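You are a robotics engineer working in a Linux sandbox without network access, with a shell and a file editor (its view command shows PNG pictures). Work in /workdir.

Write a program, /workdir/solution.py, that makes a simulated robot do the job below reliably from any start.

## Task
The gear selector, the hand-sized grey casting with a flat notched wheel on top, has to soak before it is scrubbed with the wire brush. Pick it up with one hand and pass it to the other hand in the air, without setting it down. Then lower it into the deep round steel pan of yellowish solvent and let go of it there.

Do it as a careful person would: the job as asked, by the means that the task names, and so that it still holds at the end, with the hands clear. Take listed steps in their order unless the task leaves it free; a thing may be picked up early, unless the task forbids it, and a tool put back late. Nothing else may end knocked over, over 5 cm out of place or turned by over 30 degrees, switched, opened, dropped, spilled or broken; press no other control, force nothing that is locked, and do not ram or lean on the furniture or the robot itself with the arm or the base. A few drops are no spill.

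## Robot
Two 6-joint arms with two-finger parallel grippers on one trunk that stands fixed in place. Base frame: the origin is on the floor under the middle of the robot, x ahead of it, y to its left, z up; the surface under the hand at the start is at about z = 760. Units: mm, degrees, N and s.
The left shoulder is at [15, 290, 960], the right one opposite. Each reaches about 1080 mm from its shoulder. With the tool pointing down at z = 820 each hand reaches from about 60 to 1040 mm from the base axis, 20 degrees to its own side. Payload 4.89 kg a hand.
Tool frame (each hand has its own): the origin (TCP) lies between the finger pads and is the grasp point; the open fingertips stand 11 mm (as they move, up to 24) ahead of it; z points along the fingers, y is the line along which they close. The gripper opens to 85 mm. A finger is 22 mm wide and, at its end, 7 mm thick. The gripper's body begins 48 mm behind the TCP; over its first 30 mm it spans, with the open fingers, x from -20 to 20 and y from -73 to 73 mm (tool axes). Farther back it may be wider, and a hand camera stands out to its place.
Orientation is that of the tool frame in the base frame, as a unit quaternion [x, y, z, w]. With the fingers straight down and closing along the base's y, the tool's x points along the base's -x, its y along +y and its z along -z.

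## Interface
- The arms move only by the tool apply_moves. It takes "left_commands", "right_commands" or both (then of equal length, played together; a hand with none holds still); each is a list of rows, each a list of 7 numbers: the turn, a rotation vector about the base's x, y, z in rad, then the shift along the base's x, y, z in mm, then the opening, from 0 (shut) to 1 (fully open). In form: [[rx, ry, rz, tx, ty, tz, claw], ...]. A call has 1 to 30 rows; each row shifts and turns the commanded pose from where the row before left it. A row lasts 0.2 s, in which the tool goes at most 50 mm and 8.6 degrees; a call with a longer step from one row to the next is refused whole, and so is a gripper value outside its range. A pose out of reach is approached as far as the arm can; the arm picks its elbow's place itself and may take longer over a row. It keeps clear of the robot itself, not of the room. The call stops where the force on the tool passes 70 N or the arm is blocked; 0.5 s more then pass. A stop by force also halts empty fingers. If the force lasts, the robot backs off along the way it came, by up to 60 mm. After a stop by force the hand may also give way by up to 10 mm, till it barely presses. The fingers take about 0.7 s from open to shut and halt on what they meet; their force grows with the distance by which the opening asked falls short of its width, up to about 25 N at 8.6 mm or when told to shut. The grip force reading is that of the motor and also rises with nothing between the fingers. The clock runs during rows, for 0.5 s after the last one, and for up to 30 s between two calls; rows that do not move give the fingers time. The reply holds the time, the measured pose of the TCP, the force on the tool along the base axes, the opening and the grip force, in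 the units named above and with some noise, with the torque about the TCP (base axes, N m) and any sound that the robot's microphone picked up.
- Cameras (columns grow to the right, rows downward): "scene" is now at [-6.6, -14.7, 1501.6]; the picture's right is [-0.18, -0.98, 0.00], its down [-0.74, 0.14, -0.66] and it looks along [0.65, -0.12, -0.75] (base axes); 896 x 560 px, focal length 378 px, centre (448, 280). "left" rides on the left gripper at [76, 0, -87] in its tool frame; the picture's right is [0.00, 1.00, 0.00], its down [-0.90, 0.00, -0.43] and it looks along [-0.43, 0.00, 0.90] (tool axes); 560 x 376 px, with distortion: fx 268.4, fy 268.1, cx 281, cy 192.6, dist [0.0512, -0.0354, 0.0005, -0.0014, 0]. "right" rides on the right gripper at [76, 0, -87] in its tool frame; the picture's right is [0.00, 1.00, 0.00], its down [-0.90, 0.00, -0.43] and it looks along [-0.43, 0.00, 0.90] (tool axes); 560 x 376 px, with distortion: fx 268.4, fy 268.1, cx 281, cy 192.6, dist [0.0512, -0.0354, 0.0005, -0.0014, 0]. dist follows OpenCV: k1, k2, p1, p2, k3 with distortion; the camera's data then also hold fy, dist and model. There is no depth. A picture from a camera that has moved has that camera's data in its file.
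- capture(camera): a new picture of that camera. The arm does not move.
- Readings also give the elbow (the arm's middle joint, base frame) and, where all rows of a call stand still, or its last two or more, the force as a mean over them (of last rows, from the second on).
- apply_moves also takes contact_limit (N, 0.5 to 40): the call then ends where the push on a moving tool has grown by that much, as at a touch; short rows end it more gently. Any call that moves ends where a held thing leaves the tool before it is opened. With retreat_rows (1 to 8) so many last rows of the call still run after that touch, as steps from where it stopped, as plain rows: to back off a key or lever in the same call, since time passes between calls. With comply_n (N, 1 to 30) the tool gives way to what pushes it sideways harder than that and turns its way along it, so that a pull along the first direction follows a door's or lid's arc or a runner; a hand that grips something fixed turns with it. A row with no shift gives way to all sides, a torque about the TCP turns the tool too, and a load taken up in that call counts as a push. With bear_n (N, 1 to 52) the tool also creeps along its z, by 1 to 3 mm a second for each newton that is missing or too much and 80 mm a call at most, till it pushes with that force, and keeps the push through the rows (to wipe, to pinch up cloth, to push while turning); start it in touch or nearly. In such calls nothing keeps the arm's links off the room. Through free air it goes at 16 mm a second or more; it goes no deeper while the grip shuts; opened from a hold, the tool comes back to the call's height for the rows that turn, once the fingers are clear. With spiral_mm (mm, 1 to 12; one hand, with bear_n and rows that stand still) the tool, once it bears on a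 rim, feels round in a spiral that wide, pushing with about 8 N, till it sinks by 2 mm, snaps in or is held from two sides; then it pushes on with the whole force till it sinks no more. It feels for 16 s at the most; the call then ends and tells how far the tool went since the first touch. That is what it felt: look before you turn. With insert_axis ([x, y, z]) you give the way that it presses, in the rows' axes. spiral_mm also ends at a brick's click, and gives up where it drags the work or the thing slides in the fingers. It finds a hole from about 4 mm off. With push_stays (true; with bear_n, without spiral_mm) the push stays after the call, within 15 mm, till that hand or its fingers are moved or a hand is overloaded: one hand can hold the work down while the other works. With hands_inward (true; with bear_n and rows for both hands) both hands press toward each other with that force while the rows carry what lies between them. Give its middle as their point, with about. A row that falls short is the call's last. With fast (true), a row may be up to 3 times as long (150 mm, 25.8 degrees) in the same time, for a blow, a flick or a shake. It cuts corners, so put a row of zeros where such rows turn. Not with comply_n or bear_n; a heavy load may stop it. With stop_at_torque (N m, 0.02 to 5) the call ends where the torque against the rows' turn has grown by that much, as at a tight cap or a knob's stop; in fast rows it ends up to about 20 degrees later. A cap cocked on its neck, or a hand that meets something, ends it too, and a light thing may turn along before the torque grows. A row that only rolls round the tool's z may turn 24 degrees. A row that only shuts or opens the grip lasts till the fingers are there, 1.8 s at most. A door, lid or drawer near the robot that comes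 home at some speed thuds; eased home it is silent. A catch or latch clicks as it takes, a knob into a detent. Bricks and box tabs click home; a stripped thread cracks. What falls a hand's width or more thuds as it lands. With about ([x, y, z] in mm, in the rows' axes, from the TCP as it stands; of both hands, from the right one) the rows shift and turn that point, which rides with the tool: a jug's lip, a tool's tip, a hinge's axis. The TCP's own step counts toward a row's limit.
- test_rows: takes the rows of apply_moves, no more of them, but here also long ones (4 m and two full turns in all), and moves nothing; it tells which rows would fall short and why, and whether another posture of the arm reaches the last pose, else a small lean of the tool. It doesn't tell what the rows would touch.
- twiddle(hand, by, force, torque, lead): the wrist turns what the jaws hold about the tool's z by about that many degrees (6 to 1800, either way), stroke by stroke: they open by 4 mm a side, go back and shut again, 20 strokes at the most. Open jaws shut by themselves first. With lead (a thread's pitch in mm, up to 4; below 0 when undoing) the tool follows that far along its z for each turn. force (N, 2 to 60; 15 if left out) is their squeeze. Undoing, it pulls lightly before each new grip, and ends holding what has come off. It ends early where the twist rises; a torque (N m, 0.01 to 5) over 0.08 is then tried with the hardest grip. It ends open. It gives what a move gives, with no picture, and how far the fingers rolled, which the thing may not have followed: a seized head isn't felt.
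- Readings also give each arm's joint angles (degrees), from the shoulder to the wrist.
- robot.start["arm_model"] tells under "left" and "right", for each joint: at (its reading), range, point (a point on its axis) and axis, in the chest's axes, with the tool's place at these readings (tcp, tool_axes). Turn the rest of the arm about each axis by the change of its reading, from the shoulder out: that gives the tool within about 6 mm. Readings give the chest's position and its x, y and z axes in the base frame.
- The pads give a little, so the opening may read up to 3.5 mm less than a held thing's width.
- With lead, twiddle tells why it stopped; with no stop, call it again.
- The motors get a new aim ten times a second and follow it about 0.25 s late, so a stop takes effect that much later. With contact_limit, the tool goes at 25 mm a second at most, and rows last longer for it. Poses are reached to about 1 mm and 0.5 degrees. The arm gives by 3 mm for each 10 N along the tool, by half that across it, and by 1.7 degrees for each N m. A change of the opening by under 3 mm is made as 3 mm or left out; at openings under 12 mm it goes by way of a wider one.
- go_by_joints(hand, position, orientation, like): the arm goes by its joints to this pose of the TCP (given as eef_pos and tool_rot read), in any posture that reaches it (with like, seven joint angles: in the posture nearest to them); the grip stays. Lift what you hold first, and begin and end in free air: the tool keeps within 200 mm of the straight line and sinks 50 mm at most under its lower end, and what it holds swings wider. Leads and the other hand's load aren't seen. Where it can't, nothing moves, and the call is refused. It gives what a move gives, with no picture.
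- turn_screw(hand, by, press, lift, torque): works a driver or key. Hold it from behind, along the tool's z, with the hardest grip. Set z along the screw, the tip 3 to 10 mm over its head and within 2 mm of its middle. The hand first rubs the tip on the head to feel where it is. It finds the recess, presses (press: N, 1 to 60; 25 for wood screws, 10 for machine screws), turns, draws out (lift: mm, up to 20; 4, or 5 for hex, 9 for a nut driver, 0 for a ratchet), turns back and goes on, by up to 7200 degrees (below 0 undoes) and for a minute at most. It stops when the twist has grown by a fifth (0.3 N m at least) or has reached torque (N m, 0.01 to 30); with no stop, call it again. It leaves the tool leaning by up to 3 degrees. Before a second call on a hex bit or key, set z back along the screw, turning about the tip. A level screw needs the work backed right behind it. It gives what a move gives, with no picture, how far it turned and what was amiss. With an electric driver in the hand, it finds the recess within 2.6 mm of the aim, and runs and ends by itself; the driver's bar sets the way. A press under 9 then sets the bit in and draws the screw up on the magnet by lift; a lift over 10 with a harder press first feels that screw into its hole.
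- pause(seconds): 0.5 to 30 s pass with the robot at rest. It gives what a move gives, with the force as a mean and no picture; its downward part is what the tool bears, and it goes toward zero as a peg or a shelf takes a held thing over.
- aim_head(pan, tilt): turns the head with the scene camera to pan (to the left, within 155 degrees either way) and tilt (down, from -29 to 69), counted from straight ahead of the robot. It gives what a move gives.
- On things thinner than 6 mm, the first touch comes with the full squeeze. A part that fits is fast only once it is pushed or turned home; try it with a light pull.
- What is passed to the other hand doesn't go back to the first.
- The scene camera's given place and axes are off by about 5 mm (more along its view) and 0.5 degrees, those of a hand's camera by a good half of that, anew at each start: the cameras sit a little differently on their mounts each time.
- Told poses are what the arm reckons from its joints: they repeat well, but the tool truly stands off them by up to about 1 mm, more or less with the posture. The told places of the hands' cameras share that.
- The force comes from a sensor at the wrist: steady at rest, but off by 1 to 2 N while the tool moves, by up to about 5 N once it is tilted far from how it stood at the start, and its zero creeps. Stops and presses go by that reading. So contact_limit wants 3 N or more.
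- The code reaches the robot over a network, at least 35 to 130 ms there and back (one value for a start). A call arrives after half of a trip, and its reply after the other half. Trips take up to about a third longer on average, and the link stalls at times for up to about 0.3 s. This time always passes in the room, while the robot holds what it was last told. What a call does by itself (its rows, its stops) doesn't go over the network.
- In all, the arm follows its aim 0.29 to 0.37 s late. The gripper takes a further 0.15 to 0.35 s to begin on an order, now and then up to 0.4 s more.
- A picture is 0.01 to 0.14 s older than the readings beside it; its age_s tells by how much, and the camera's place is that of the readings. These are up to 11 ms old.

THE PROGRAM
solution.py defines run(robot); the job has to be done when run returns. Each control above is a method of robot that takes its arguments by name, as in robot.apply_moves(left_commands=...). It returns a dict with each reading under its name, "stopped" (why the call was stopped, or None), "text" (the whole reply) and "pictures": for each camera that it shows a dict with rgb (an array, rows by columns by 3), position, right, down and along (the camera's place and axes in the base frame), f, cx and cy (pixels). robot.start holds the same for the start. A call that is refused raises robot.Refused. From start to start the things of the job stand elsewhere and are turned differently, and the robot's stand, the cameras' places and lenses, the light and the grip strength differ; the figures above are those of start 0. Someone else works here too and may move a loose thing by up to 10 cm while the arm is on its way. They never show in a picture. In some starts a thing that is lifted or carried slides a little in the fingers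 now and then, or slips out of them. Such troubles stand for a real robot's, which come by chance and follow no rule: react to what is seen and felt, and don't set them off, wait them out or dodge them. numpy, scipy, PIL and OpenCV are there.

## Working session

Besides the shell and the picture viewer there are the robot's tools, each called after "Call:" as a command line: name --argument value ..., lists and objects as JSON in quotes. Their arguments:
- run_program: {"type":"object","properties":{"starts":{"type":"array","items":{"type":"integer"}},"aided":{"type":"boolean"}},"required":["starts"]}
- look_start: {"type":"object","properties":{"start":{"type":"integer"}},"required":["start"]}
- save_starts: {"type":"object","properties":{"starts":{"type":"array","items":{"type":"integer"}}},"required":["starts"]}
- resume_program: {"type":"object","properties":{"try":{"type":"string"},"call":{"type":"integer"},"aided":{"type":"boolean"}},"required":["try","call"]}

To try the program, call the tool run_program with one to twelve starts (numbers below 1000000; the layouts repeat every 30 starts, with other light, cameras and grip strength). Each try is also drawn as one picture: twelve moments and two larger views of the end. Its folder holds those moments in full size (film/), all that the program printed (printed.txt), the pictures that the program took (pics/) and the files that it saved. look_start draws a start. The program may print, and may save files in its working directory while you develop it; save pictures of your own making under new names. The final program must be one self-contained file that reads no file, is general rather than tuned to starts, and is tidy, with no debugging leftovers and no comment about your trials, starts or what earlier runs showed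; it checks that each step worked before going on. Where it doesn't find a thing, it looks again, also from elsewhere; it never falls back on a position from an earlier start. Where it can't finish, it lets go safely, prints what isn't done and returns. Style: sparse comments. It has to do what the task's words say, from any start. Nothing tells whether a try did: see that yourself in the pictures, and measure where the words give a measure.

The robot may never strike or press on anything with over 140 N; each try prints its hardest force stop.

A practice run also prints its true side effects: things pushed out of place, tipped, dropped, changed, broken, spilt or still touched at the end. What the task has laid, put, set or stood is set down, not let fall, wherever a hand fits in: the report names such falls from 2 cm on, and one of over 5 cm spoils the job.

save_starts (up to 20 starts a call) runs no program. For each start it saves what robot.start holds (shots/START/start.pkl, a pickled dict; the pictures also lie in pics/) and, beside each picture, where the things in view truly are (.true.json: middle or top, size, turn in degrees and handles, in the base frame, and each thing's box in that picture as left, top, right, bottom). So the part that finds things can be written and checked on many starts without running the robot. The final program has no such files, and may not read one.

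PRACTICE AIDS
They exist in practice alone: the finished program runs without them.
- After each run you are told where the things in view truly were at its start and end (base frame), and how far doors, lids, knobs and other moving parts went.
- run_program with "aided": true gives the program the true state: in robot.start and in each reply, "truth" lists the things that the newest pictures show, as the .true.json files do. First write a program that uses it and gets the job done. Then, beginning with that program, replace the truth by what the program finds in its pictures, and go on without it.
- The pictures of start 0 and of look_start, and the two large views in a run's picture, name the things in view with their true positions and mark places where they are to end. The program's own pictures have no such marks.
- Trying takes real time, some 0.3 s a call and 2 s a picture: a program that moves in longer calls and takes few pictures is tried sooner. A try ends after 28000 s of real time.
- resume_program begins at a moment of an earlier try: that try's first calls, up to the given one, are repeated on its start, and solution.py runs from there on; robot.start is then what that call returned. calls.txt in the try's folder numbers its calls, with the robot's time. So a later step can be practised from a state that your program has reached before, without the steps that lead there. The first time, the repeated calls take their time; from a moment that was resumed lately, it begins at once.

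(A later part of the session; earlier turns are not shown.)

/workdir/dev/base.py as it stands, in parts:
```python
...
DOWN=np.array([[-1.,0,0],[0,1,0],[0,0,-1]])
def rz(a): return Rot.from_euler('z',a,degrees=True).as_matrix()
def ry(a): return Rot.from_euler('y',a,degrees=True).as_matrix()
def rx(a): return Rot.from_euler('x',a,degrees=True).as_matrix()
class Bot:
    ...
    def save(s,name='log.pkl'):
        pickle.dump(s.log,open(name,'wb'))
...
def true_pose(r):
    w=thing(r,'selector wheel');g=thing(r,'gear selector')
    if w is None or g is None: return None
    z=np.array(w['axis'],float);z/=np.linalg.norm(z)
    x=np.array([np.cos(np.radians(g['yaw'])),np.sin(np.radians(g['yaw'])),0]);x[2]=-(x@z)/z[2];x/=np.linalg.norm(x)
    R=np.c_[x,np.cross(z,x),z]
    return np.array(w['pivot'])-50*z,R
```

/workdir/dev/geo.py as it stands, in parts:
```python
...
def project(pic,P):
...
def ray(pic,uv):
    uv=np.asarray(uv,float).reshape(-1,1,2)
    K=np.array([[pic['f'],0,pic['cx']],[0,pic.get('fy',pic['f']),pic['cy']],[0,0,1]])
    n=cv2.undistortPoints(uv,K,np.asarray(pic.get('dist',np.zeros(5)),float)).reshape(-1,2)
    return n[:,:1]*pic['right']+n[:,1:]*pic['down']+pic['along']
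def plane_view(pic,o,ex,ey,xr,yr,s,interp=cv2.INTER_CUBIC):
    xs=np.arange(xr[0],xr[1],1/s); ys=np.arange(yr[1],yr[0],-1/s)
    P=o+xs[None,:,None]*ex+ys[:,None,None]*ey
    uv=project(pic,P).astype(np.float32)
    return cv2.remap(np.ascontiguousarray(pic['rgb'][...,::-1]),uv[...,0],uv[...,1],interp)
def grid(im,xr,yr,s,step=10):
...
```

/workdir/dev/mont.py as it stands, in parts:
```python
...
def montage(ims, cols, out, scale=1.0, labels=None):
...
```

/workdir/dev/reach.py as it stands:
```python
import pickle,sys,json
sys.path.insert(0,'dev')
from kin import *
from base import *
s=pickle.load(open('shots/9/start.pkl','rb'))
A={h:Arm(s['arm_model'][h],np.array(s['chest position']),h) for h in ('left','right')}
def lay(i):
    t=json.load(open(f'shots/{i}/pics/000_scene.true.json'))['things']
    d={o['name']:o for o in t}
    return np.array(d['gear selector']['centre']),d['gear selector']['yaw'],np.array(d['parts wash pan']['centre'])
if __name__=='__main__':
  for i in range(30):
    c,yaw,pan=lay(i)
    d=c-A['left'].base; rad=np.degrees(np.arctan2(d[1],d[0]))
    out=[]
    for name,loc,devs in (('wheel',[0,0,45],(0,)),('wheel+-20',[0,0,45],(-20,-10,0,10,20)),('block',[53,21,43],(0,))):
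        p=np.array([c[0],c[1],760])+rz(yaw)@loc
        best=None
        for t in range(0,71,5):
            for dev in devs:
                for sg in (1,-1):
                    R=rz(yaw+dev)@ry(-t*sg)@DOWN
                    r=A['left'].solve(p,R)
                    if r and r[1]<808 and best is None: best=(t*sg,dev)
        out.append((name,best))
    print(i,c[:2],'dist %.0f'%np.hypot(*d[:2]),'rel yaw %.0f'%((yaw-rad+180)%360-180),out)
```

View /workdir/start0/pics/000_scene.png

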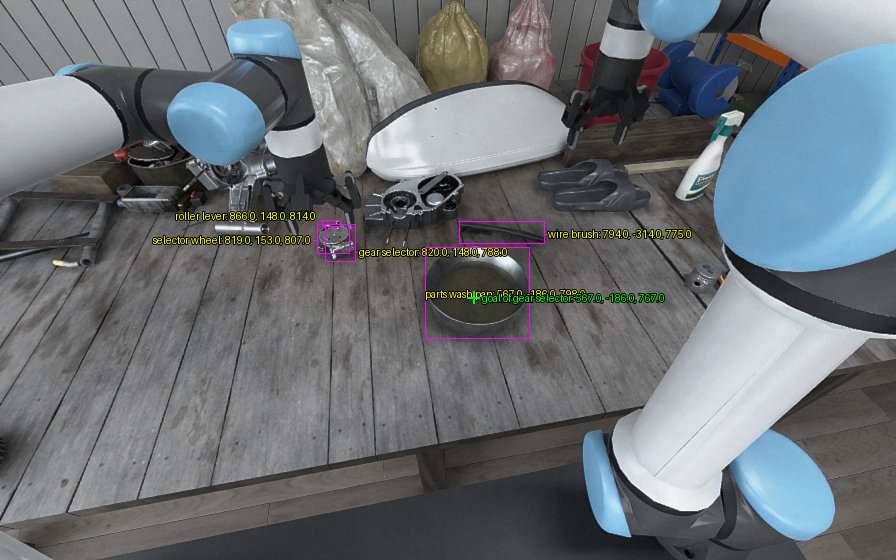

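```bash
cd /workdir; ls view | head -100; python dev/reach.py; python - <<'E'
import pickle
for r in ['003_start9','004_start9']:
    L=pickle.load(open(f'runs/{r}/log.pkl','rb'))
    print(r,[(i,l['tag'],l['cam']) for i,l in enumerate(L)])
E
```

```text
a.png
b.png
0 [820. 148.] dist 807 rel yaw -143 [('wheel', (0, 0)), ('wheel+-20', (0, -20)), ('block', (0, 0))]
1 [1029.  120.] dist 1015 rel yaw 23 [('wheel', (30, 0)), ('wheel+-20', (30, -20)), ('block', None)]
2 [974.  55.] dist 984 rel yaw 152 [('wheel', (-20, 0)), ('wheel+-20', (-20, 0)), ('block', (-5, 0))]
3 [778. 282.] dist 731 rel yaw 14 [('wheel', (0, 0)), ('wheel+-20', (0, -20)), ('block', (0, 0))]
4 [819. 147.] dist 807 rel yaw 61 [('wheel', (0, 0)), ('wheel+-20', (0, -20)), ('block', (0, 0))]
5 [805.  78.] dist 820 rel yaw 169 [('wheel', (0, 0)), ('wheel+-20', (0, -20)), ('block', (0, 0))]
6 [819.  92.] dist 827 rel yaw -85 [('wheel', (0, 0)), ('wheel+-20', (0, -20)), ('block', (0, 0))]
7 [1021.  193.] dist 988 rel yaw 174 [('wheel', (-20, 0)), ('wheel+-20', (-20, -10)), ('block', (-5, 0))]
8 [908. 106.] dist 904 rel yaw -55 [('wheel', (0, 0)), ('wheel+-20', (0, -20)), ('block', (20, 0))]
9 [738.  99.] dist 750 rel yaw 104 [('wheel', (0, 0)), ('wheel+-20', (0, -20)), ('block', (0, 0))]
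10 [847. 216.] dist 813 rel yaw 95 [('wheel', (0, 0)), ('wheel+-20', (0, -20)), ('block', (0, 0))]
11 [778. 133.] dist 773 rel yaw 110 [('wheel', (0, 0)), ('wheel+-20', (0, -20)), ('block', (0, 0))]
12 [834.  94.] dist 840 rel yaw -131 [('wheel', (0, 0)), ('wheel+-20', (0, -20)), ('block', (0, 0))]
13 [952. 118.] dist 942 rel yaw -53 [('wheel', (15, 0)), ('wheel+-20', (10, 10)), ('block', (35, 0))]
14 [869.  91.] dist 873 rel yaw -169 [('wheel', (0, 0)), ('wheel+-20', (0, -20)), ('block', (0, 0))]
15 [975.  49.] dist 987 rel yaw -156 [('wheel', (-25, 0)), ('wheel+-20', (-20, -20)), ('block', (-10, 0))]
16 [876.  91.] dist 880 rel yaw 50 [('wheel', (0, 0)), ('wheel+-20', (0, -20)), ('block', (0, 0))]
17 [883. 101.] dist 883 rel yaw 178 [('wheel', (0, 0)), ('wheel+-20', (0, -20)), ('block', (0, 0))]
18 [983. 105.] dist 975 rel yaw -54 [('wheel', (30, 0)), ('wheel+-20', (20, 20)), ('block', None)]
19 [824.  80.] dist 836 rel yaw 20 [('wheel', (0, 0)), ('wheel+-20', (0, -20)), ('block', (0, 0))]
20 [874. 189.] dist 846 rel yaw -142 [('wheel', (0, 0)), ('wheel+-20', (0, -20)), ('block', (0, 0))]
21 [926. 120.] dist 917 rel yaw 75 [('wheel', (5, 0)), ('wheel+-20', (5, -20)), ('block', (0, 0))]
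22 [1048.  197.] dist 1013 rel yaw 108 [('wheel', None), ('wheel+-20', (-55, 20)), ('block', None)]
23 [890. 104.] dist 888 rel yaw -146 [('wheel', (0, 0)), ('wheel+-20', (0, -20)), ('block', (0, 0))]
24 [833.  92.] dist 840 rel yaw 46 [('wheel', (0, 0)), ('wheel+-20', (0, -20)), ('block', (0, 0))]
25 [1034.  103.] dist 1024 rel yaw 13 [('wheel', (35, 0)), ('wheel+-20', (30, -20)), ('block', None)]
26 [887. 144.] dist 872 rel yaw -8 [('wheel', (0, 0)), ('wheel+-20', (0, -20)), ('block', (5, 0))]
27 [965. 211.] dist 929 rel yaw -4 [('wheel', (5, 0)), ('wheel+-20', (5, -20)), ('block', (20, 0))]
28 [870.  88.] dist 876 rel yaw -174 [('wheel', (0, 0)), ('wheel+-20', (0, -20)), ('block', (0, 0))]
29 [936. 162.] dist 913 rel yaw 28 [('wheel', (5, 0)), ('wheel+-20', (5, -20)), ('block', (10, 0))]
003_start9 [(0, 'top330', 'left'), (1, 'top230', 'left'), (2, 'a0', 'left'), (3, 'a45', 'left'), (4, 'a90', 'left'), (5, 'a135', 'left'), (6, 'a90', 'left'), (7, 'a0', 'left'), (8, 'a-45', 'left'), (9, 'a-90', 'left'), (10, 'a-135', 'left'), (11, 'x', 'left'), (12, 'l-90', 'left'), (13, 'l-45', 'left'), (14, 'l0', 'left'), (15, 'l30', 'left'), (16, 'end', 'left')]
004_start9 [(0, 'pre120', 'left'), (1, 'pre60', 'left'), (2, 'pre30', 'left'), (3, 'at', 'left'), (4, 'shut', 'left'), (5, 'lift', 'left'), (6, 's0', 'right'), (7, 's45', 'right'), (8, 's90', 'right'), (9, 's135', 'right'), (10, 's90', 'right'), (11, 's0', 'right'), (12, 's-45', 'right'), (13, 's-90', 'right'), (14, 's-135', 'right'), (15, 's-180', 'right'), (16, 's-90', 'right'), (17, 's0', 'right'), (18, 'u45', 'right'), (19, 'u135', 'right'), (20, 'u-45', 'right'), (21, 'end', 'left'), (22, 'end', 'scene')]
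```

```bash
cd /workdir; python - <<'E'
import pickle,sys
sys.path.insert(0,'dev')
from geo import *; from mont import *; from base import *
L=pickle.load(open('runs/003_start9/log.pkl','rb'))
ims=[];lab=[]
for i in [1,2,3,4,5,8,9,10,12,13,14,15]:
    l=L[i];pic=l['pic']
    tp=true_pose(dict(truth=l['truth']))
    uv=project(pic,tp[0]+[0,0,30]).astype(int)
    im=np.ascontiguousarray(pic['rgb'][...,::-1])
    im=cv2.copyMakeBorder(im,150,150,150,150,0)
    c=im[uv[1]+150-100:uv[1]+150+100,uv[0]+150-120:uv[0]+150+120]
    c=cv2.rotate(c,cv2.ROTATE_180)
    ims.append(c);lab.append(l['tag'])
montage(ims,4,'view/a.png',1.7,lab)
L=pickle.load(open('runs/004_start9/log.pkl','rb'))
ims=[];lab=[]
for i in [3,4,5,6,7,8,9,12,13,18,19,20]:
    l=L[i];pic=l['pic']
    ims.append(np.ascontiguousarray(pic['rgb'][...,::-1]));lab.append(l['tag'])
montage(ims,4,'view/b.png',0.8,lab)
E
```

```text
(no output)
```

View /workdir/view/a.png

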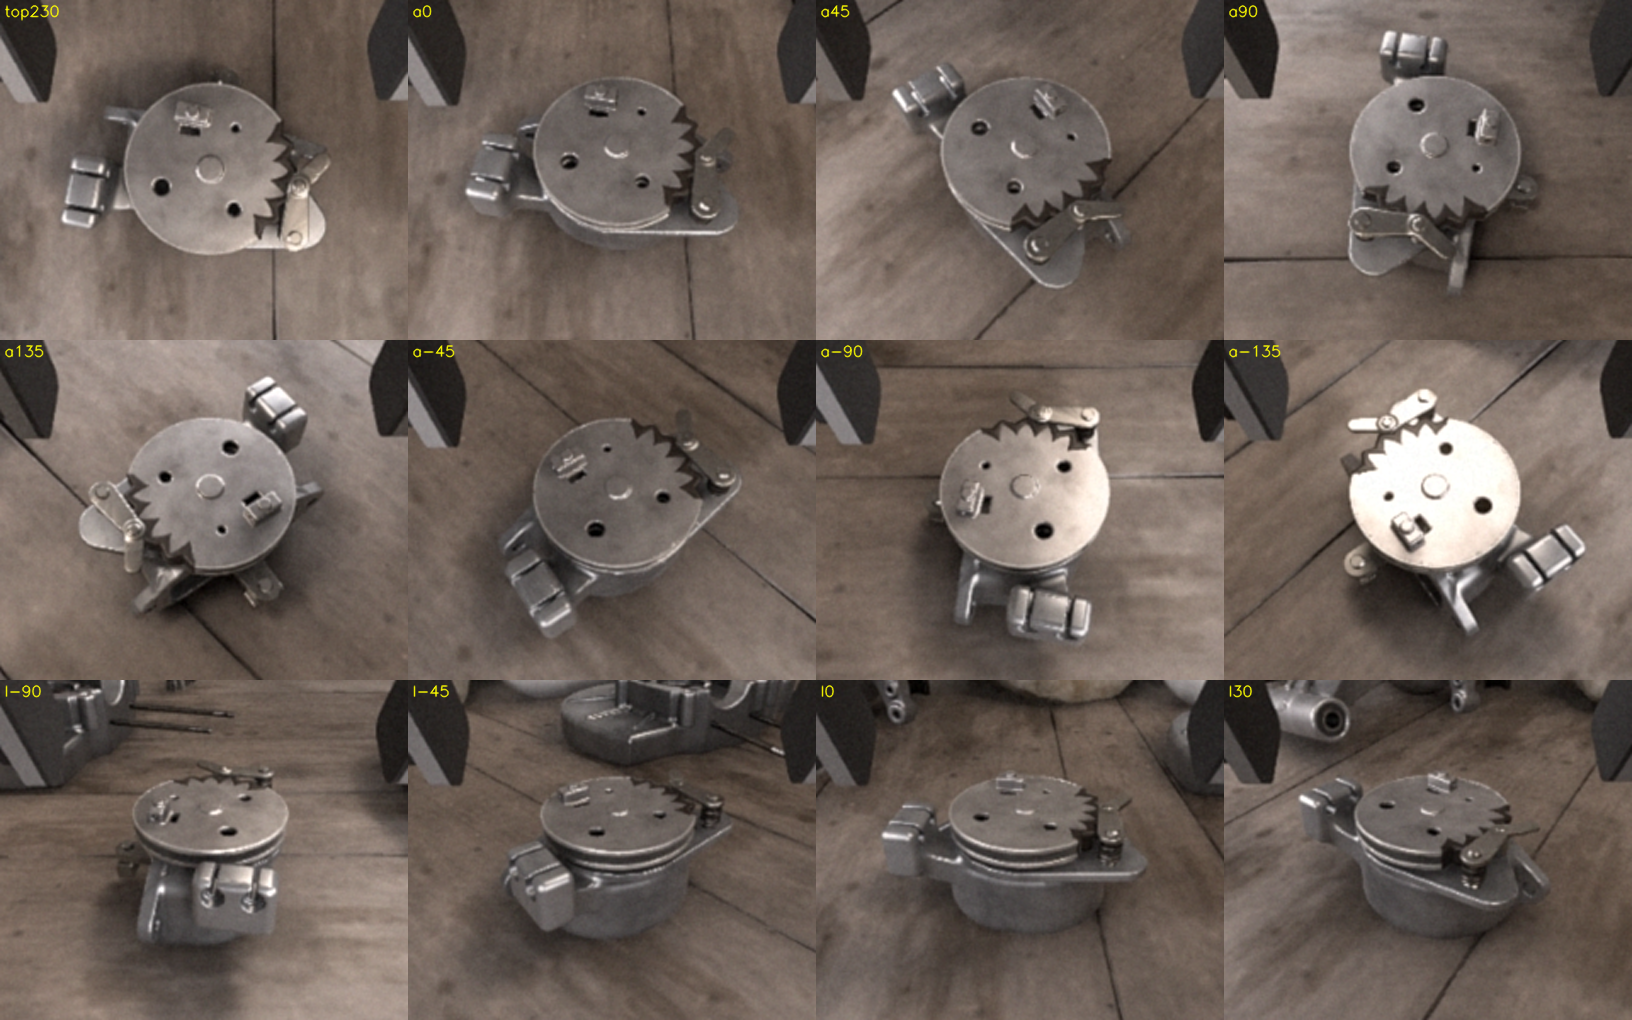

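View /workdir/view/b.png

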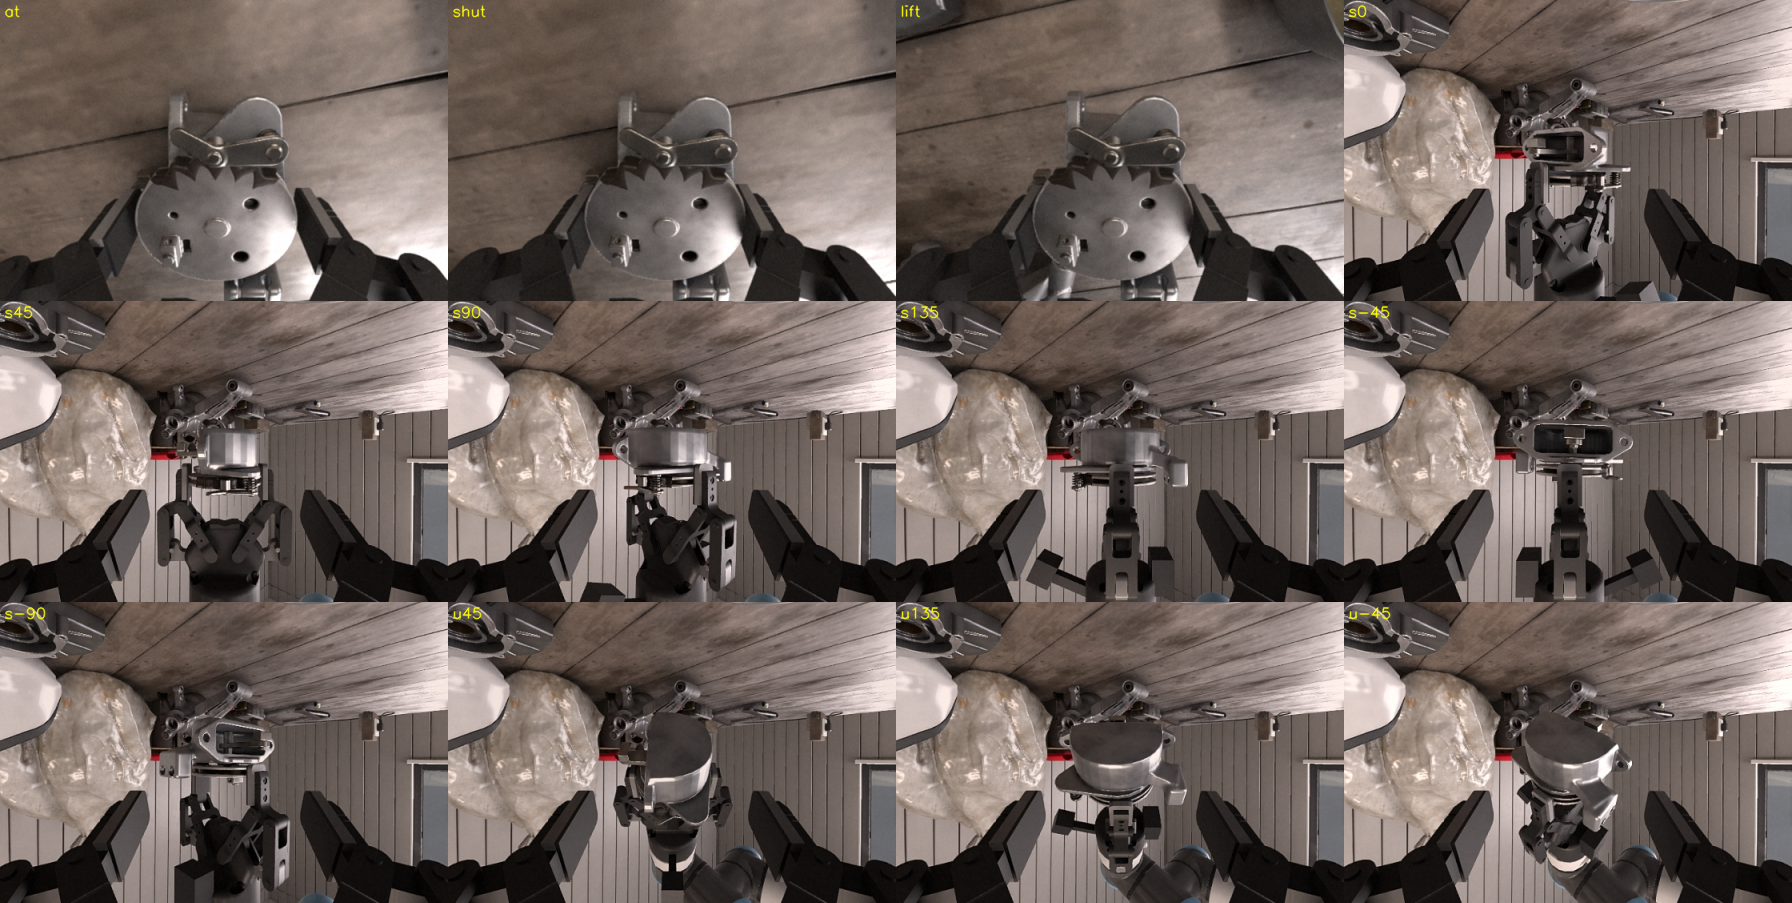

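```bash
cd /workdir; cat > dev/model.py <<'E'
import numpy as np
from base import *
def links(w):
    """(y0,z0,y1,z1,r,x0,x1) capsules in the tool's y-z plane, drawn out along x"""
    h=w/2; py=h+7.5; pz=-77.5+np.sqrt(57.5**2-(py-13.2)**2)
    half=[(h+4,pz+40.5,h+4,pz+11,4,-11,11),
          (h+7,pz+28,h+10,pz+6,5,-10,10),
          (py,pz,py+18,pz-6.5,6,-13.5,13.5),
          (13.2,-77.5,py,pz,6,-19.5,19.5),
          (py+18,pz-6.5,py+11,pz-50,6,-13.5,13.5),
          (30,-83,py+11,pz-50,7,-13.5,13.5)]
    L=half+[(-a,b,-c,d,r,e,f) for a,b,c,d,r,e,f in half]
    L+=[(-25,-75,25,-75,12,-20,20),(0,-116,0,-240,38,-38,38),(-5,-98,5,-98,20,57,106)]
    return np.array(L,float)
def sdf(P,L):
    a=L[:,0:2];d=L[:,2:4]-a
    q=P[:,None,1:]-a
    t=np.clip((q*d).sum(-1)/(d*d).sum(-1),0,1)
    u=np.linalg.norm(q-t[...,None]*d,axis=-1)-L[:,4]
    v=np.maximum(L[:,5]-P[:,:1],P[:,:1]-L[:,6])
    return np.hypot(np.maximum(u,0),np.maximum(v,0))+np.minimum(np.maximum(u,v),0)
def skin(L,step=6):
    out=[]
    for y0,z0,y1,z1,r,x0,x1 in L:
        n=int(np.hypot(y1-y0,z1-z0)/step)+2; m=int((x1-x0)/step/1.5)+2
        d=np.array([y1-y0,z1-z0]);d/=np.linalg.norm(d);e=np.array([-d[1],d[0]])
        pts=[np.array([y0,z0])+t*np.array([y1-y0,z1-z0])+s*r*e for t in np.linspace(0,1,n) for s in (-1,1)]
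        for a in np.linspace(-60,60,3 if r<10 else 7):
            c,s=np.cos(np.radians(a)),np.sin(np.radians(a))
            pts+=[np.array([y1,z1])+r*(c*d+s*e),np.array([y0,z0])+r*(-c*d+s*e)]
        out+=[[x,*p] for p in pts for x in np.linspace(x0,x1,m)]
    return np.array(out)
def prism(poly,z0,z1,step=3):
    poly=np.array(poly,float);out=[]
    for a,b in zip(poly,np.roll(poly,-1,0)):
        n=int(np.linalg.norm(b-a)/step)+1
        for t in np.arange(n)/n:
            for z in np.linspace(z0,z1,int((z1-z0)/step/1.5)+2): out.append([*(a+t*(b-a)),z])
    return np.array(out)
def circ(x,y,r,n=None,a0=0,a1=360):
    a=np.radians(np.linspace(a0,a1,n or max(8,int(r)),endpoint=a1-a0<360)); return np.c_[x+r*np.cos(a),y+r*np.sin(a)]
def box(x0,x1,y0,y1): return [(x0,y0),(x1,y0),(x1,y1),(x0,y1)]
PARTS=dict(
 body=prism(np.r_[[(43,-22)],circ(0,-2,36,14,5,175),[(-43,-22)]],0,38),
 flange=np.r_[prism(box(-45,45,-27,-20),0,42),prism(box(-59,59,-27,-20),14,28)],
 arm=prism(box(-9,9,-51,-27),11,29),
 plate=prism(np.r_[circ(0,0,34,14,-120,105),[(-50,28),(-59,23),(-61,15),(-55,7)]],38,42),
 wheel=prism(circ(0,0,38.5,40),45,55),
 clamp=prism(box(5,21,-27,-17),55,65),
 block=prism(box(45,61,4,37.5),30,57),
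 lever=np.r_[prism(circ(-45,24,6),42,62),prism(circ(-41,0,5),45,62),prism([(-40,24),(-50,24),(-46,0),(-53,-14),(-47,-17),(-36,0)],57,60)])
def wgrip(al,lean,side=0,z=45,flip=0):
    R=rz(al-90)@ry(-lean)@rx(side)@DOWN@rz(180*flip)
    return np.array([0,0,50.])+R[:,2]*(50-z),R
def zgrip(be,r,off=0,roll=0,z=27.5):
    d=np.array([np.cos(np.radians(be)),np.sin(np.radians(be)),0]);y=np.array([0,0,1. if roll==0 else -1])
    R=np.c_[np.cross(y,-d),y,-d]
    return r*d+off*np.array([-d[1],d[0],0])+[0,0,z],R
E
python - <<'E'
import pickle,sys
sys.path.insert(0,'dev')
from geo import *; from mont import *; from model import *
L=pickle.load(open('runs/004_start9/log.pkl','rb'))
ims=[]
for i in [7,12,13,9]:
    l=L[i];pic=l['pic'];st=l['state']
    p=np.array(st['left_eef_pos']);R=Rot.from_quat(st['left_tool_rot']).as_matrix()
    im=cv2.resize(np.ascontiguousarray(pic['rgb'][...,::-1]),None,fx=4,fy=4,interpolation=cv2.INTER_CUBIC)
    im=(255*(im/255.)**0.6).astype(np.uint8)
    for u in project(pic,p+skin(links(77))@R.T): cv2.circle(im,(int(u[0]*4+1.5),int(u[1]*4+1.5)),1,(0,255,0),-1)
    tp=true_pose(dict(truth=l['truth']))
    if tp:
        for u in project(pic,tp[0]+np.vstack(list(PARTS.values()))[::2]@tp[1].T): cv2.circle(im,(int(u[0]*4+1.5),int(u[1]*4+1.5)),1,(0,0,255),-1)
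    ims.append(cv2.rotate(im[550:1500,700:1550],cv2.ROTATE_180))
montage(ims,2,'view/a.png',0.85)
E
```

```text
(no output)
```

View /workdir/view/a.png

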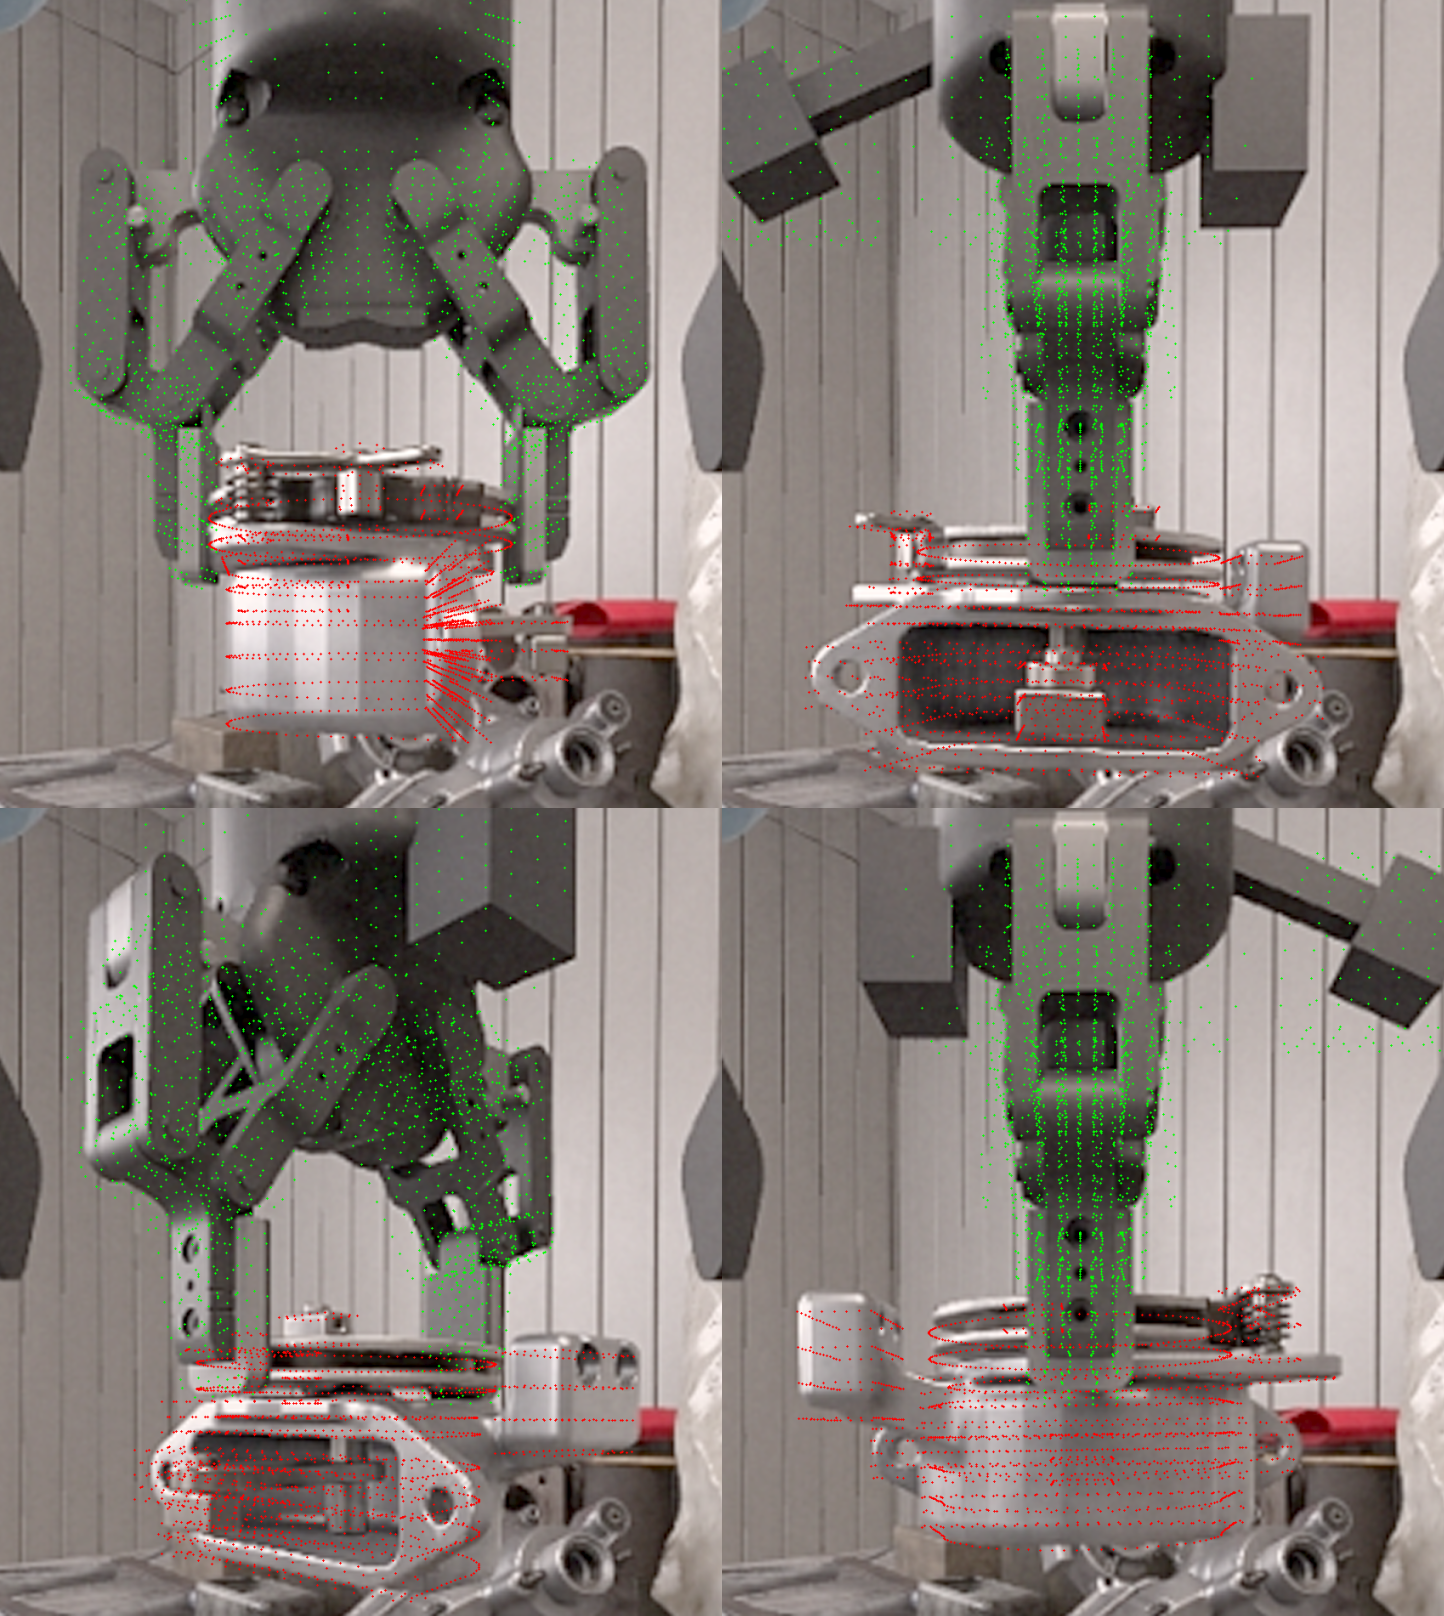

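```bash
cd /workdir; python - <<'E'
import re
s=open('dev/model.py').read()
s=s.replace("L+=[(-25,-75,25,-75,12,-20,20),(0,-116,0,-240,38,-38,38),(-5,-98,5,-98,20,57,106)]",
"L+=[(-14,-65,14,-65,10,-20,20),(-20,-88,20,-88,20,-30,30),(0,-120,0,-240,38,-38,38),(-3,-103,3,-103,18,40,102),(0,-88,0,-115,12,-58,-36)]")
open('dev/model.py','w').write(s)
E
cat > /tmp/t.py <<'E'
import sys
sys.path.insert(0,'dev')
from model import *
def clr(P,p,R,L): return sdf((P-p)@R,L).min()
allp=np.vstack(list(PARTS.values()))
LW=links(77); LWo=links(85)
print('Z grip vs part (closed, lateral only of raised features)')
for be in list(range(40,150,10))+list(range(205,275,5)):
    row=[]
    for r in (10,15,20,25,30):
        p,R=zgrip(be,r)
        # closed: ignore pads against wheel/body
        L=links(55)
        P=np.vstack([PARTS[k] for k in ('clamp','lever','block')]); P=P[P[:,2]>56]
        a=clr(P,p,R,L)
        b=clr(allp,p,R,L[[2,3,4,5,8,9,10,11,12,13,14,15,16]])
        row.append('%4.0f/%3.0f'%(a,b))
    print(be,*row)
print('W grip vs part, open / closed')
P=np.vstack([v for k,v in PARTS.items() if k!='wheel'])
for al in range(45,140,10):
    print(al,*['%3.0f'%clr(P,*wgrip(al,l),LW) for l in (-45,-30,-15,0,15,30,45)])
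print('Z open(80) vs W')
SW=skin(LW,8)
for l in (-30,-15,0,15,30):
  print('lean',l)
  for al in range(60,131,10):
    p,R=wgrip(al,l); S=p+SW@R.T
    row=[]
    for be in (50,60,70,80,90,100,110,120,130,215,220,230,240,250,260):
        q,Q=zgrip(be,22)
        row.append('%3.0f'%min(clr(S,q,Q,links(w)) for w in (55,78)))
    print(al,*row)
E
python /tmp/t.py
```

```text
Z grip vs part (closed, lateral only of raised features)
40   -6/ -6   -6/ -6   -6/ -6   -6/ -6   -6/ -6
50   -4/ -6   -6/ -6   -6/ -6   -5/ -5   -3/ -3
60    1/ -1    1/  1    1/  1    1/  1    1/  1
70    4/ -1    8/  1   10/  3   10/  7   10/ 10
80    5/ -1   10/  1   15/  3   18/  7   19/ 11
90    7/ -1   12/  1   17/  3   22/  7   26/ 11
100    7/ -1   12/  1   16/  3   18/  7   21/ 11
110    7/ -1    9/  1    9/  3   10/  7   12/ 12
120    2/ -1    2/  1    2/  2    2/  2    3/  3
130   -6/ -6   -5/ -5   -6/ -6   -5/ -5   -4/ -4
140   -6/ -6   -6/ -6   -6/ -6   -6/ -6   -6/ -6
205   -6/ -6   -6/ -6   -6/ -6   -5/ -5   -4/ -4
210   -6/ -6   -6/ -6   -6/ -6   -5/ -5   -3/ -3
215   -6/ -6   -5/ -5   -5/ -5   -4/ -4   -1/ -1
220   -2/ -6   -2/ -4   -2/ -2   -2/ -2    1/  1
225    2/ -5    2/ -3    2/ -2    2/  0    4/  2
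230    4/ -4    4/ -2    4/ -1    4/  1    4/  3
235    3/ -3    3/ -1    3/  0    3/  2    3/  4
240    2/ -2    2/  0    2/  2    2/  4    2/  7
245    1/ -1    1/  1    1/  3    1/  6    1/ 10
250   -0/ -1   -0/  1   -0/  3   -0/  7   -0/ 12
255   -2/ -1   -2/  1   -2/  4   -2/  7   -2/ 12
260   -3/ -1   -3/  1   -3/  3   -3/  7   -3/ 11
265   -3/ -1   -4/  1   -4/  4   -3/  7   -3/ 12
270   -5/ -1   -4/  1   -5/  3   -5/  7   -5/ 11
W grip vs part, open / closed
45  -4  -4  -4  -4  -4  -3  -6
55  -3  -3  -3  -1   0   0  -4
65  -4   1   2   2   4   4  -1
75  -1   1   1   2   2   0   2
85  -0   2   3   2  -0   4   5
95   5   4  -0   2   3   2  -0
105   2   0   2   2   1   1  -4
115  -1  -1  -1  -0   0  -3  -6
125  -3  -3  -3  -3  -3  -3  -5
135  -4  -4  -4  -4  -4  -4  -4
Z open(80) vs W
lean -30
60  -6  -6  -5  -5  -2   4  11  16  22  -4  -5  -5  -6  -6  -6
70  -6  -6  -6  -5  -5  -2   4  11  16   2  -2  -5  -5  -6  -6
80  -6  -6  -6  -6  -5  -5  -2   4  11   8   4  -2  -5  -5  -6
90  -6  -6  -6  -6  -6  -5  -5  -2   4  13  11   4  -2  -5  -5
100  -6  -6  -6  -6  -6  -6  -5  -5  -2  19  16  11   4  -2  -5
110  -5  -6  -6  -6  -6  -6  -6  -5  -5  24  22  16  11   4  -2
120  -6  -5  -6  -6  -6  -6  -6  -6  -5  27  25  22  16  11   4
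130  -6  -6  -5  -6  -6  -6  -6  -6  -6  27  28  25  22  16  11
lean -15
60  -6  -6  -6  -6  -3   2  10  16  20  -5  -6  -6  -6  -6  -6
70  -6  -6  -6  -6  -6  -3   2  10  16  -2  -3  -6  -6  -6  -6
80  -6  -6  -6  -6  -6  -6  -3   2  10   6   2  -3  -6  -6  -6
90  -6  -6  -6  -6  -6  -6  -6  -3   2  13  10   2  -3  -6  -6
100  -3  -6  -6  -6  -6  -6  -6  -6  -3  18  16  10   2  -3  -6
110   3  -3  -6  -6  -6  -6  -6  -6  -6  22  20  16  10   2  -3
120   8   3  -3  -6  -6  -6  -6  -6  -6  25  24  20  16  10   2
130   8   8   3  -3  -6  -6  -6  -6  -6  25  26  24  20  16  10
lean 0
60  -6  -6  -6  -6  -5  -2   2   9  15  -6  -6  -6  -6  -6  -6
70  -6  -6  -6  -6  -6  -5  -2   2   9  -4  -5  -6  -6  -6  -6
80  -5  -6  -6  -6  -6  -6  -5  -2   2   2  -2  -5  -6  -6  -6
90  -2  -5  -6  -6  -6  -6  -6  -5  -2   6   2  -2  -5  -6  -6
100   2  -2  -5  -6  -6  -6  -6  -6  -5  12   9   2  -2  -5  -6
110   9   2  -2  -5  -6  -6  -6  -6  -6  17  15   9   2  -2  -5
120  15   9   2  -2  -5  -6  -6  -6  -6  20  19  15   9   2  -2
130  19  15   9   2  -2  -5  -6  -6  -6  20  22  19  15   9   2
lean 15
60  -6  -6  -6  -6  -6  -6  -3   3   8  -6  -6  -6  -6  -6  -6
70  -6  -6  -6  -6  -6  -6  -6  -3   3  -6  -6  -6  -6  -6  -6
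80  -3  -6  -6  -6  -6  -6  -6  -6  -3  -4  -6  -6  -6  -6  -6
90   2  -3  -6  -6  -6  -6  -6  -6  -6   0  -3  -6  -6  -6  -6
100  10   2  -3  -6  -6  -6  -6  -6  -6   5   3  -3  -6  -6  -6
110  16  10   2  -3  -6  -6  -6  -6  -6   9   8   3  -3  -6  -6
120  20  16  10   2  -3  -6  -6  -6  -6  11  10   8   3  -3  -6
130  24  20  16  10   2  -3  -6  -6  -6  11  12  10   8   3  -3
lean 30
60  -5  -6  -6  -6  -6  -6  -6  -5  -6  -6  -6  -6  -6  -5  -5
70  -5  -5  -6  -6  -6  -6  -6  -6  -5  -6  -6  -6  -6  -6  -5
80  -2  -5  -5  -6  -6  -6  -6  -6  -6  -6  -6  -6  -6  -6  -6
90   4  -2  -5  -5  -6  -6  -6  -6  -6  -5  -6  -6  -6  -6  -6
100  11   4  -2  -5  -5  -6  -6  -6  -6  -5  -5  -6  -6  -6  -6
110  16  11   4  -2  -5  -5  -6  -6  -6  -5  -6  -5  -6  -6  -6
120  22  16  11   4  -2  -5  -5  -6  -6  -6  -6  -6  -5  -6  -6
130  25  22  16  11   4  -2  -5  -5  -6  -6  -6  -6  -6  -5  -6
```

```bash
cd /workdir; cat > dev/ba.py <<'E'
import pickle,sys
sys.path.insert(0,'dev')
from geo import *; from base import *
from scipy.optimize import least_squares
def fix(pic,x):
    A=np.c_[pic['right'],pic['down'],pic['along']]
    B=A@Rot.from_rotvec(np.radians(x[3:6])).as_matrix()
    q=dict(pic); q['position']=pic['position']+A@x[:3]; q['right'],q['down'],q['along']=B.T
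    return q
def calib(pics):
    sift=cv2.SIFT_create(1500,contrastThreshold=0.015)
    F=[sift.detectAndCompute(cv2.cvtColor(p['rgb'],cv2.COLOR_RGB2GRAY),None) for p in pics]
    bf=cv2.BFMatcher();M=[]
    def res1(a,b,ua,ub):
        ra=ray(a,ua);rb=ray(b,ub);ra/=np.linalg.norm(ra,axis=1)[:,None];rb/=np.linalg.norm(rb,axis=1)[:,None]
        n=np.cross(ra,rb);k=np.linalg.norm(n,axis=1)
        return (n@(b['position']-a['position']))/k,k
    for i in range(len(pics)):
        for j in range(i):
            if np.linalg.norm(pics[i]['position']-pics[j]['position'])<30: continue
            m=[a for a,b in bf.knnMatch(F[i][1],F[j][1],k=2) if a.distance<0.75*b.distance]
            if not m: continue
            ua=np.array([F[i][0][a.queryIdx].pt for a in m]);ub=np.array([F[j][0][a.trainIdx].pt for a in m])
            d,k=res1(pics[i],pics[j],ua,ub)
            ok=(abs(d)<10)&(k>0.15)&(np.linalg.norm(ua-ub,axis=1)>3)
            if ok.sum()>4: M.append((i,j,ua[ok],ub[ok]))
    def f(x):
        P=[fix(p,x) for p in pics]
        return np.concatenate([res1(P[i],P[j],ua,ub)[0] for i,j,ua,ub in M])
    r=least_squares(f,np.zeros(6),loss='cauchy',f_scale=0.7)
    print(len(r.fun),np.median(abs(f(np.zeros(6)))),np.median(abs(r.fun)),r.x.round(2))
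    return r.x
if __name__=='__main__':
    L=pickle.load(open('runs/003_start9/log.pkl','rb'))
    x=calib([l['pic'] for l in L])
    np.save('/tmp/cal9.npy',x)
    print(L[1]['truth'] if len(str(L[1]['truth']))<3000 else str(L[1]['truth'])[:3000])
E
python dev/ba.py; python - <<'E'
import json
for i in range(0,30):
    t=json.load(open(f'/workdir/shots/{i}/pics/000_scene.true.json'))['things']
    d={o['name']:o for o in t}
    print(i,d.get('selector wheel',{}).get('now'),d.get('roller lever',{}).get('now'),d['gear selector']['size'],end=' | ')
E
```

```text
4325 2.465204016015787 0.40631781655316074 [ 3.38  1.46 -2.63  0.14 -0.    0.52]
[{'name': 'gear selector', 'centre': [738.0, 99.0, 788.0], 'size': [122.0, 72.0, 57.0], 'yaw': 79.0, 'tilt': 0, 'foot_top_z': [760.0, 817.0]}, {'name': 'parts wash pan', 'centre': [480.0, -30.0, 798.0], 'size': [240.0, 234.0, 76.0], 'yaw': 126.0, 'tilt': 0, 'foot_top_z': [760.0, 836.0]}, {'name': 'selector wheel', 'centre': [744.0, 98.0, 807.0], 'handles': [[740.0, 98.0, 810.0]], 'moves': 'turns', 'axis': [0.0, 0.0, 1.0], 'pivot': [740.0, 98.0, 810.0], 'now': 0.0, 'shut_open': [-36.0, 36.0]}, {'name': 'roller lever', 'centre': [717.0, 59.0, 814.0], 'moves': 'turns', 'axis': [0.0, 0.0, -1.0], 'pivot': [710.0, 61.0, 810.0], 'now': 0.1, 'shut_open': [0.0, 18.0]}, {'name': 'swing arm crankcase', 'centre': [995.0, 296.0, 870.0], 'size': [238.0, 356.0, 221.0], 'yaw': -90.0, 'tilt': 0, 'foot_top_z': [760.0, 981.0]}, {'name': 'flywheel side crankcase', 'centre': [861.0, -184.0, 789.0], 'size': [312.0, 293.0, 58.0], 'yaw': -90.0, 'tilt': 0, 'foot_top_z': [760.0, 818.0]}, {'name': 'domed hub cap', 'centre': [883.0, -246.0, 798.0], 'size': [56.0, 56.0, 41.0], 'yaw': -90.0, 'tilt': 0, 'foot_top_z': [778.0, 819.0]}, {'name': 'wire brush', 'centre':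 [744.0, -414.0, 775.0], 'size': [247.0, 20.0, 30.0], 'yaw': 68.0, 'tilt': 0, 'foot_top_z': [759.0, 790.0]}, {'name': 'steel strap', 'centre': [958.0, -253.0, 819.0], 'size': [144.0, 23.0, 2.0], 'yaw': -45.0, 'tilt': 0, 'foot_top_z': [818.0, 820.0]}, {'name': 'gear cable offcut', 'centre': [961.0, 446.0, 762.0], 'corners': [[993.0, 393.0, 762.0], [929.0, 499.0, 762.0], [929.0, 499.0, 762.0], [993.0, 393.0, 762.0]], 'top_z': 762.0}]
0 0.0 0.1 [122.0, 72.0, 57.0] | 1 None None [122.0, 72.0, 57.0] | 2 None None [122.0, 72.0, 57.0] | 3 0.0 0.1 [122.0, 72.0, 57.0] | 4 0.0 0.1 [122.0, 72.0, 57.0] | 5 0.0 0.1 [122.0, 72.0, 57.0] | 6 0.0 None [122.0, 72.0, 57.0] | 7 None None [122.0, 72.0, 57.0] | 8 None None [122.0, 72.0, 57.0] | 9 0.0 0.1 [122.0, 72.0, 57.0] | 10 None 0.1 [122.0, 72.0, 57.0] | 11 0.0 0.1 [122.0, 72.0, 57.0] | 12 0.0 None [122.0, 72.0, 57.0] | 13 None None [122.0, 72.0, 57.0] | 14 0.0 None [122.0, 72.0, 57.0] | 15 None None [122.0, 72.0, 57.0] | 16 None 0.1 [122.0, 72.0, 57.0] | 17 None None [122.0, 72.0, 57.0] | 18 None None [122.0, 72.0, 57.0] | 19 None None [122.0, 72.0, 57.0] | 20 None None [122.0, 72.0, 57.0] | 21 None None [122.0, 72.0, 57.0] | 22 None None [122.0, 72.0, 57.0] | 23 None None [122.0, 72.0, 57.0] | 24 0.0 0.1 [122.0, 72.0, 57.0] | 25 None None [122.0, 72.0, 57.0] | 26 0.0 0.1 [122.0, 72.0, 57.0] | 27 None None [122.0, 72.0, 57.0] | 28 None None [122.0, 72.0, 57.0] | 29 None 0.1 [122.0, 72.0, 57.0] | 
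```

```bash
cd /workdir; cat > /tmp/t.py <<'E'
import sys
sys.path.insert(0,'dev')
from ba import *; from mont import *
L=pickle.load(open('runs/003_start9/log.pkl','rb'))
x=np.load('/tmp/cal9.npy')
P=[fix(l['pic'],x) for l in L]
o=np.array([740,98,760.]);R=rz(79)
def stack(z,xr,yr,s,idx):
    out=[]
    for i in idx:
        g=cv2.cvtColor(plane_view(P[i],o+[0,0,z],R[:,0],R[:,1],xr,yr,s),cv2.COLOR_BGR2GRAY).astype(np.float32)
        g=np.log(g+10); g=cv2.GaussianBlur(g,(0,0),0.4*s)-cv2.GaussianBlur(g,(0,0),2.5*s)
        out.append((g-g.mean())/g.std())
    return np.array(out)
idx=list(range(1,16))
for name,xr,yr,zs in (('wheel',(-20,28),(-8,24),np.arange(48,62,.5)),('teeth',(-36,-20),(-22,15),np.arange(48,62,.5)),('block',(42,64),(2,40),np.arange(50,64,.5)),('lever',(-54,-38),(-18,32),np.arange(54,70,.5)),('clamp',(4,22),(-28,-16),np.arange(54,70,.5)),('plate',(-66,-54),(5,28),np.arange(34,50,.5)),('bench',(70,110),(-30,30),np.arange(-5,5,.5))):
    sc=[stack(z,xr,yr,3,idx).mean(0).std() for z in zs]
    print(name,zs[np.argmax(sc)],np.round(max(sc),2))
E
python /tmp/t.py
```

```text
wheel 54.5 0.87
teeth 55.0 0.85
block 55.5 0.7
lever 58.0 0.53
clamp 54.0 0.73
plate 40.5 0.57
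bench 0.0 0.52
```

```bash
cd /workdir; cat > /tmp/t.py <<'E'
import sys
sys.path.insert(0,'dev')
from ba import *; from mont import *
L=pickle.load(open('runs/003_start9/log.pkl','rb'))
x=np.load('/tmp/cal9.npy')
P=[fix(l['pic'],x) for l in L]
o=np.array([740,98,760.]);R=rz(79)
xr=(-70,70);yr=(-60,45);s=11
ims=[plane_view(P[i],o+[0,0,54.8],R[:,0],R[:,1],xr,yr,s).astype(np.float32) for i in range(1,12)]
m=np.median(ims,0); m=np.clip((m/ m.max())**0.8*255,0,255).astype(np.uint8)
cv2.imwrite('view/a.png',grid(m,xr,yr,s))
E
python /tmp/t.py
```

```text
(no output)
```

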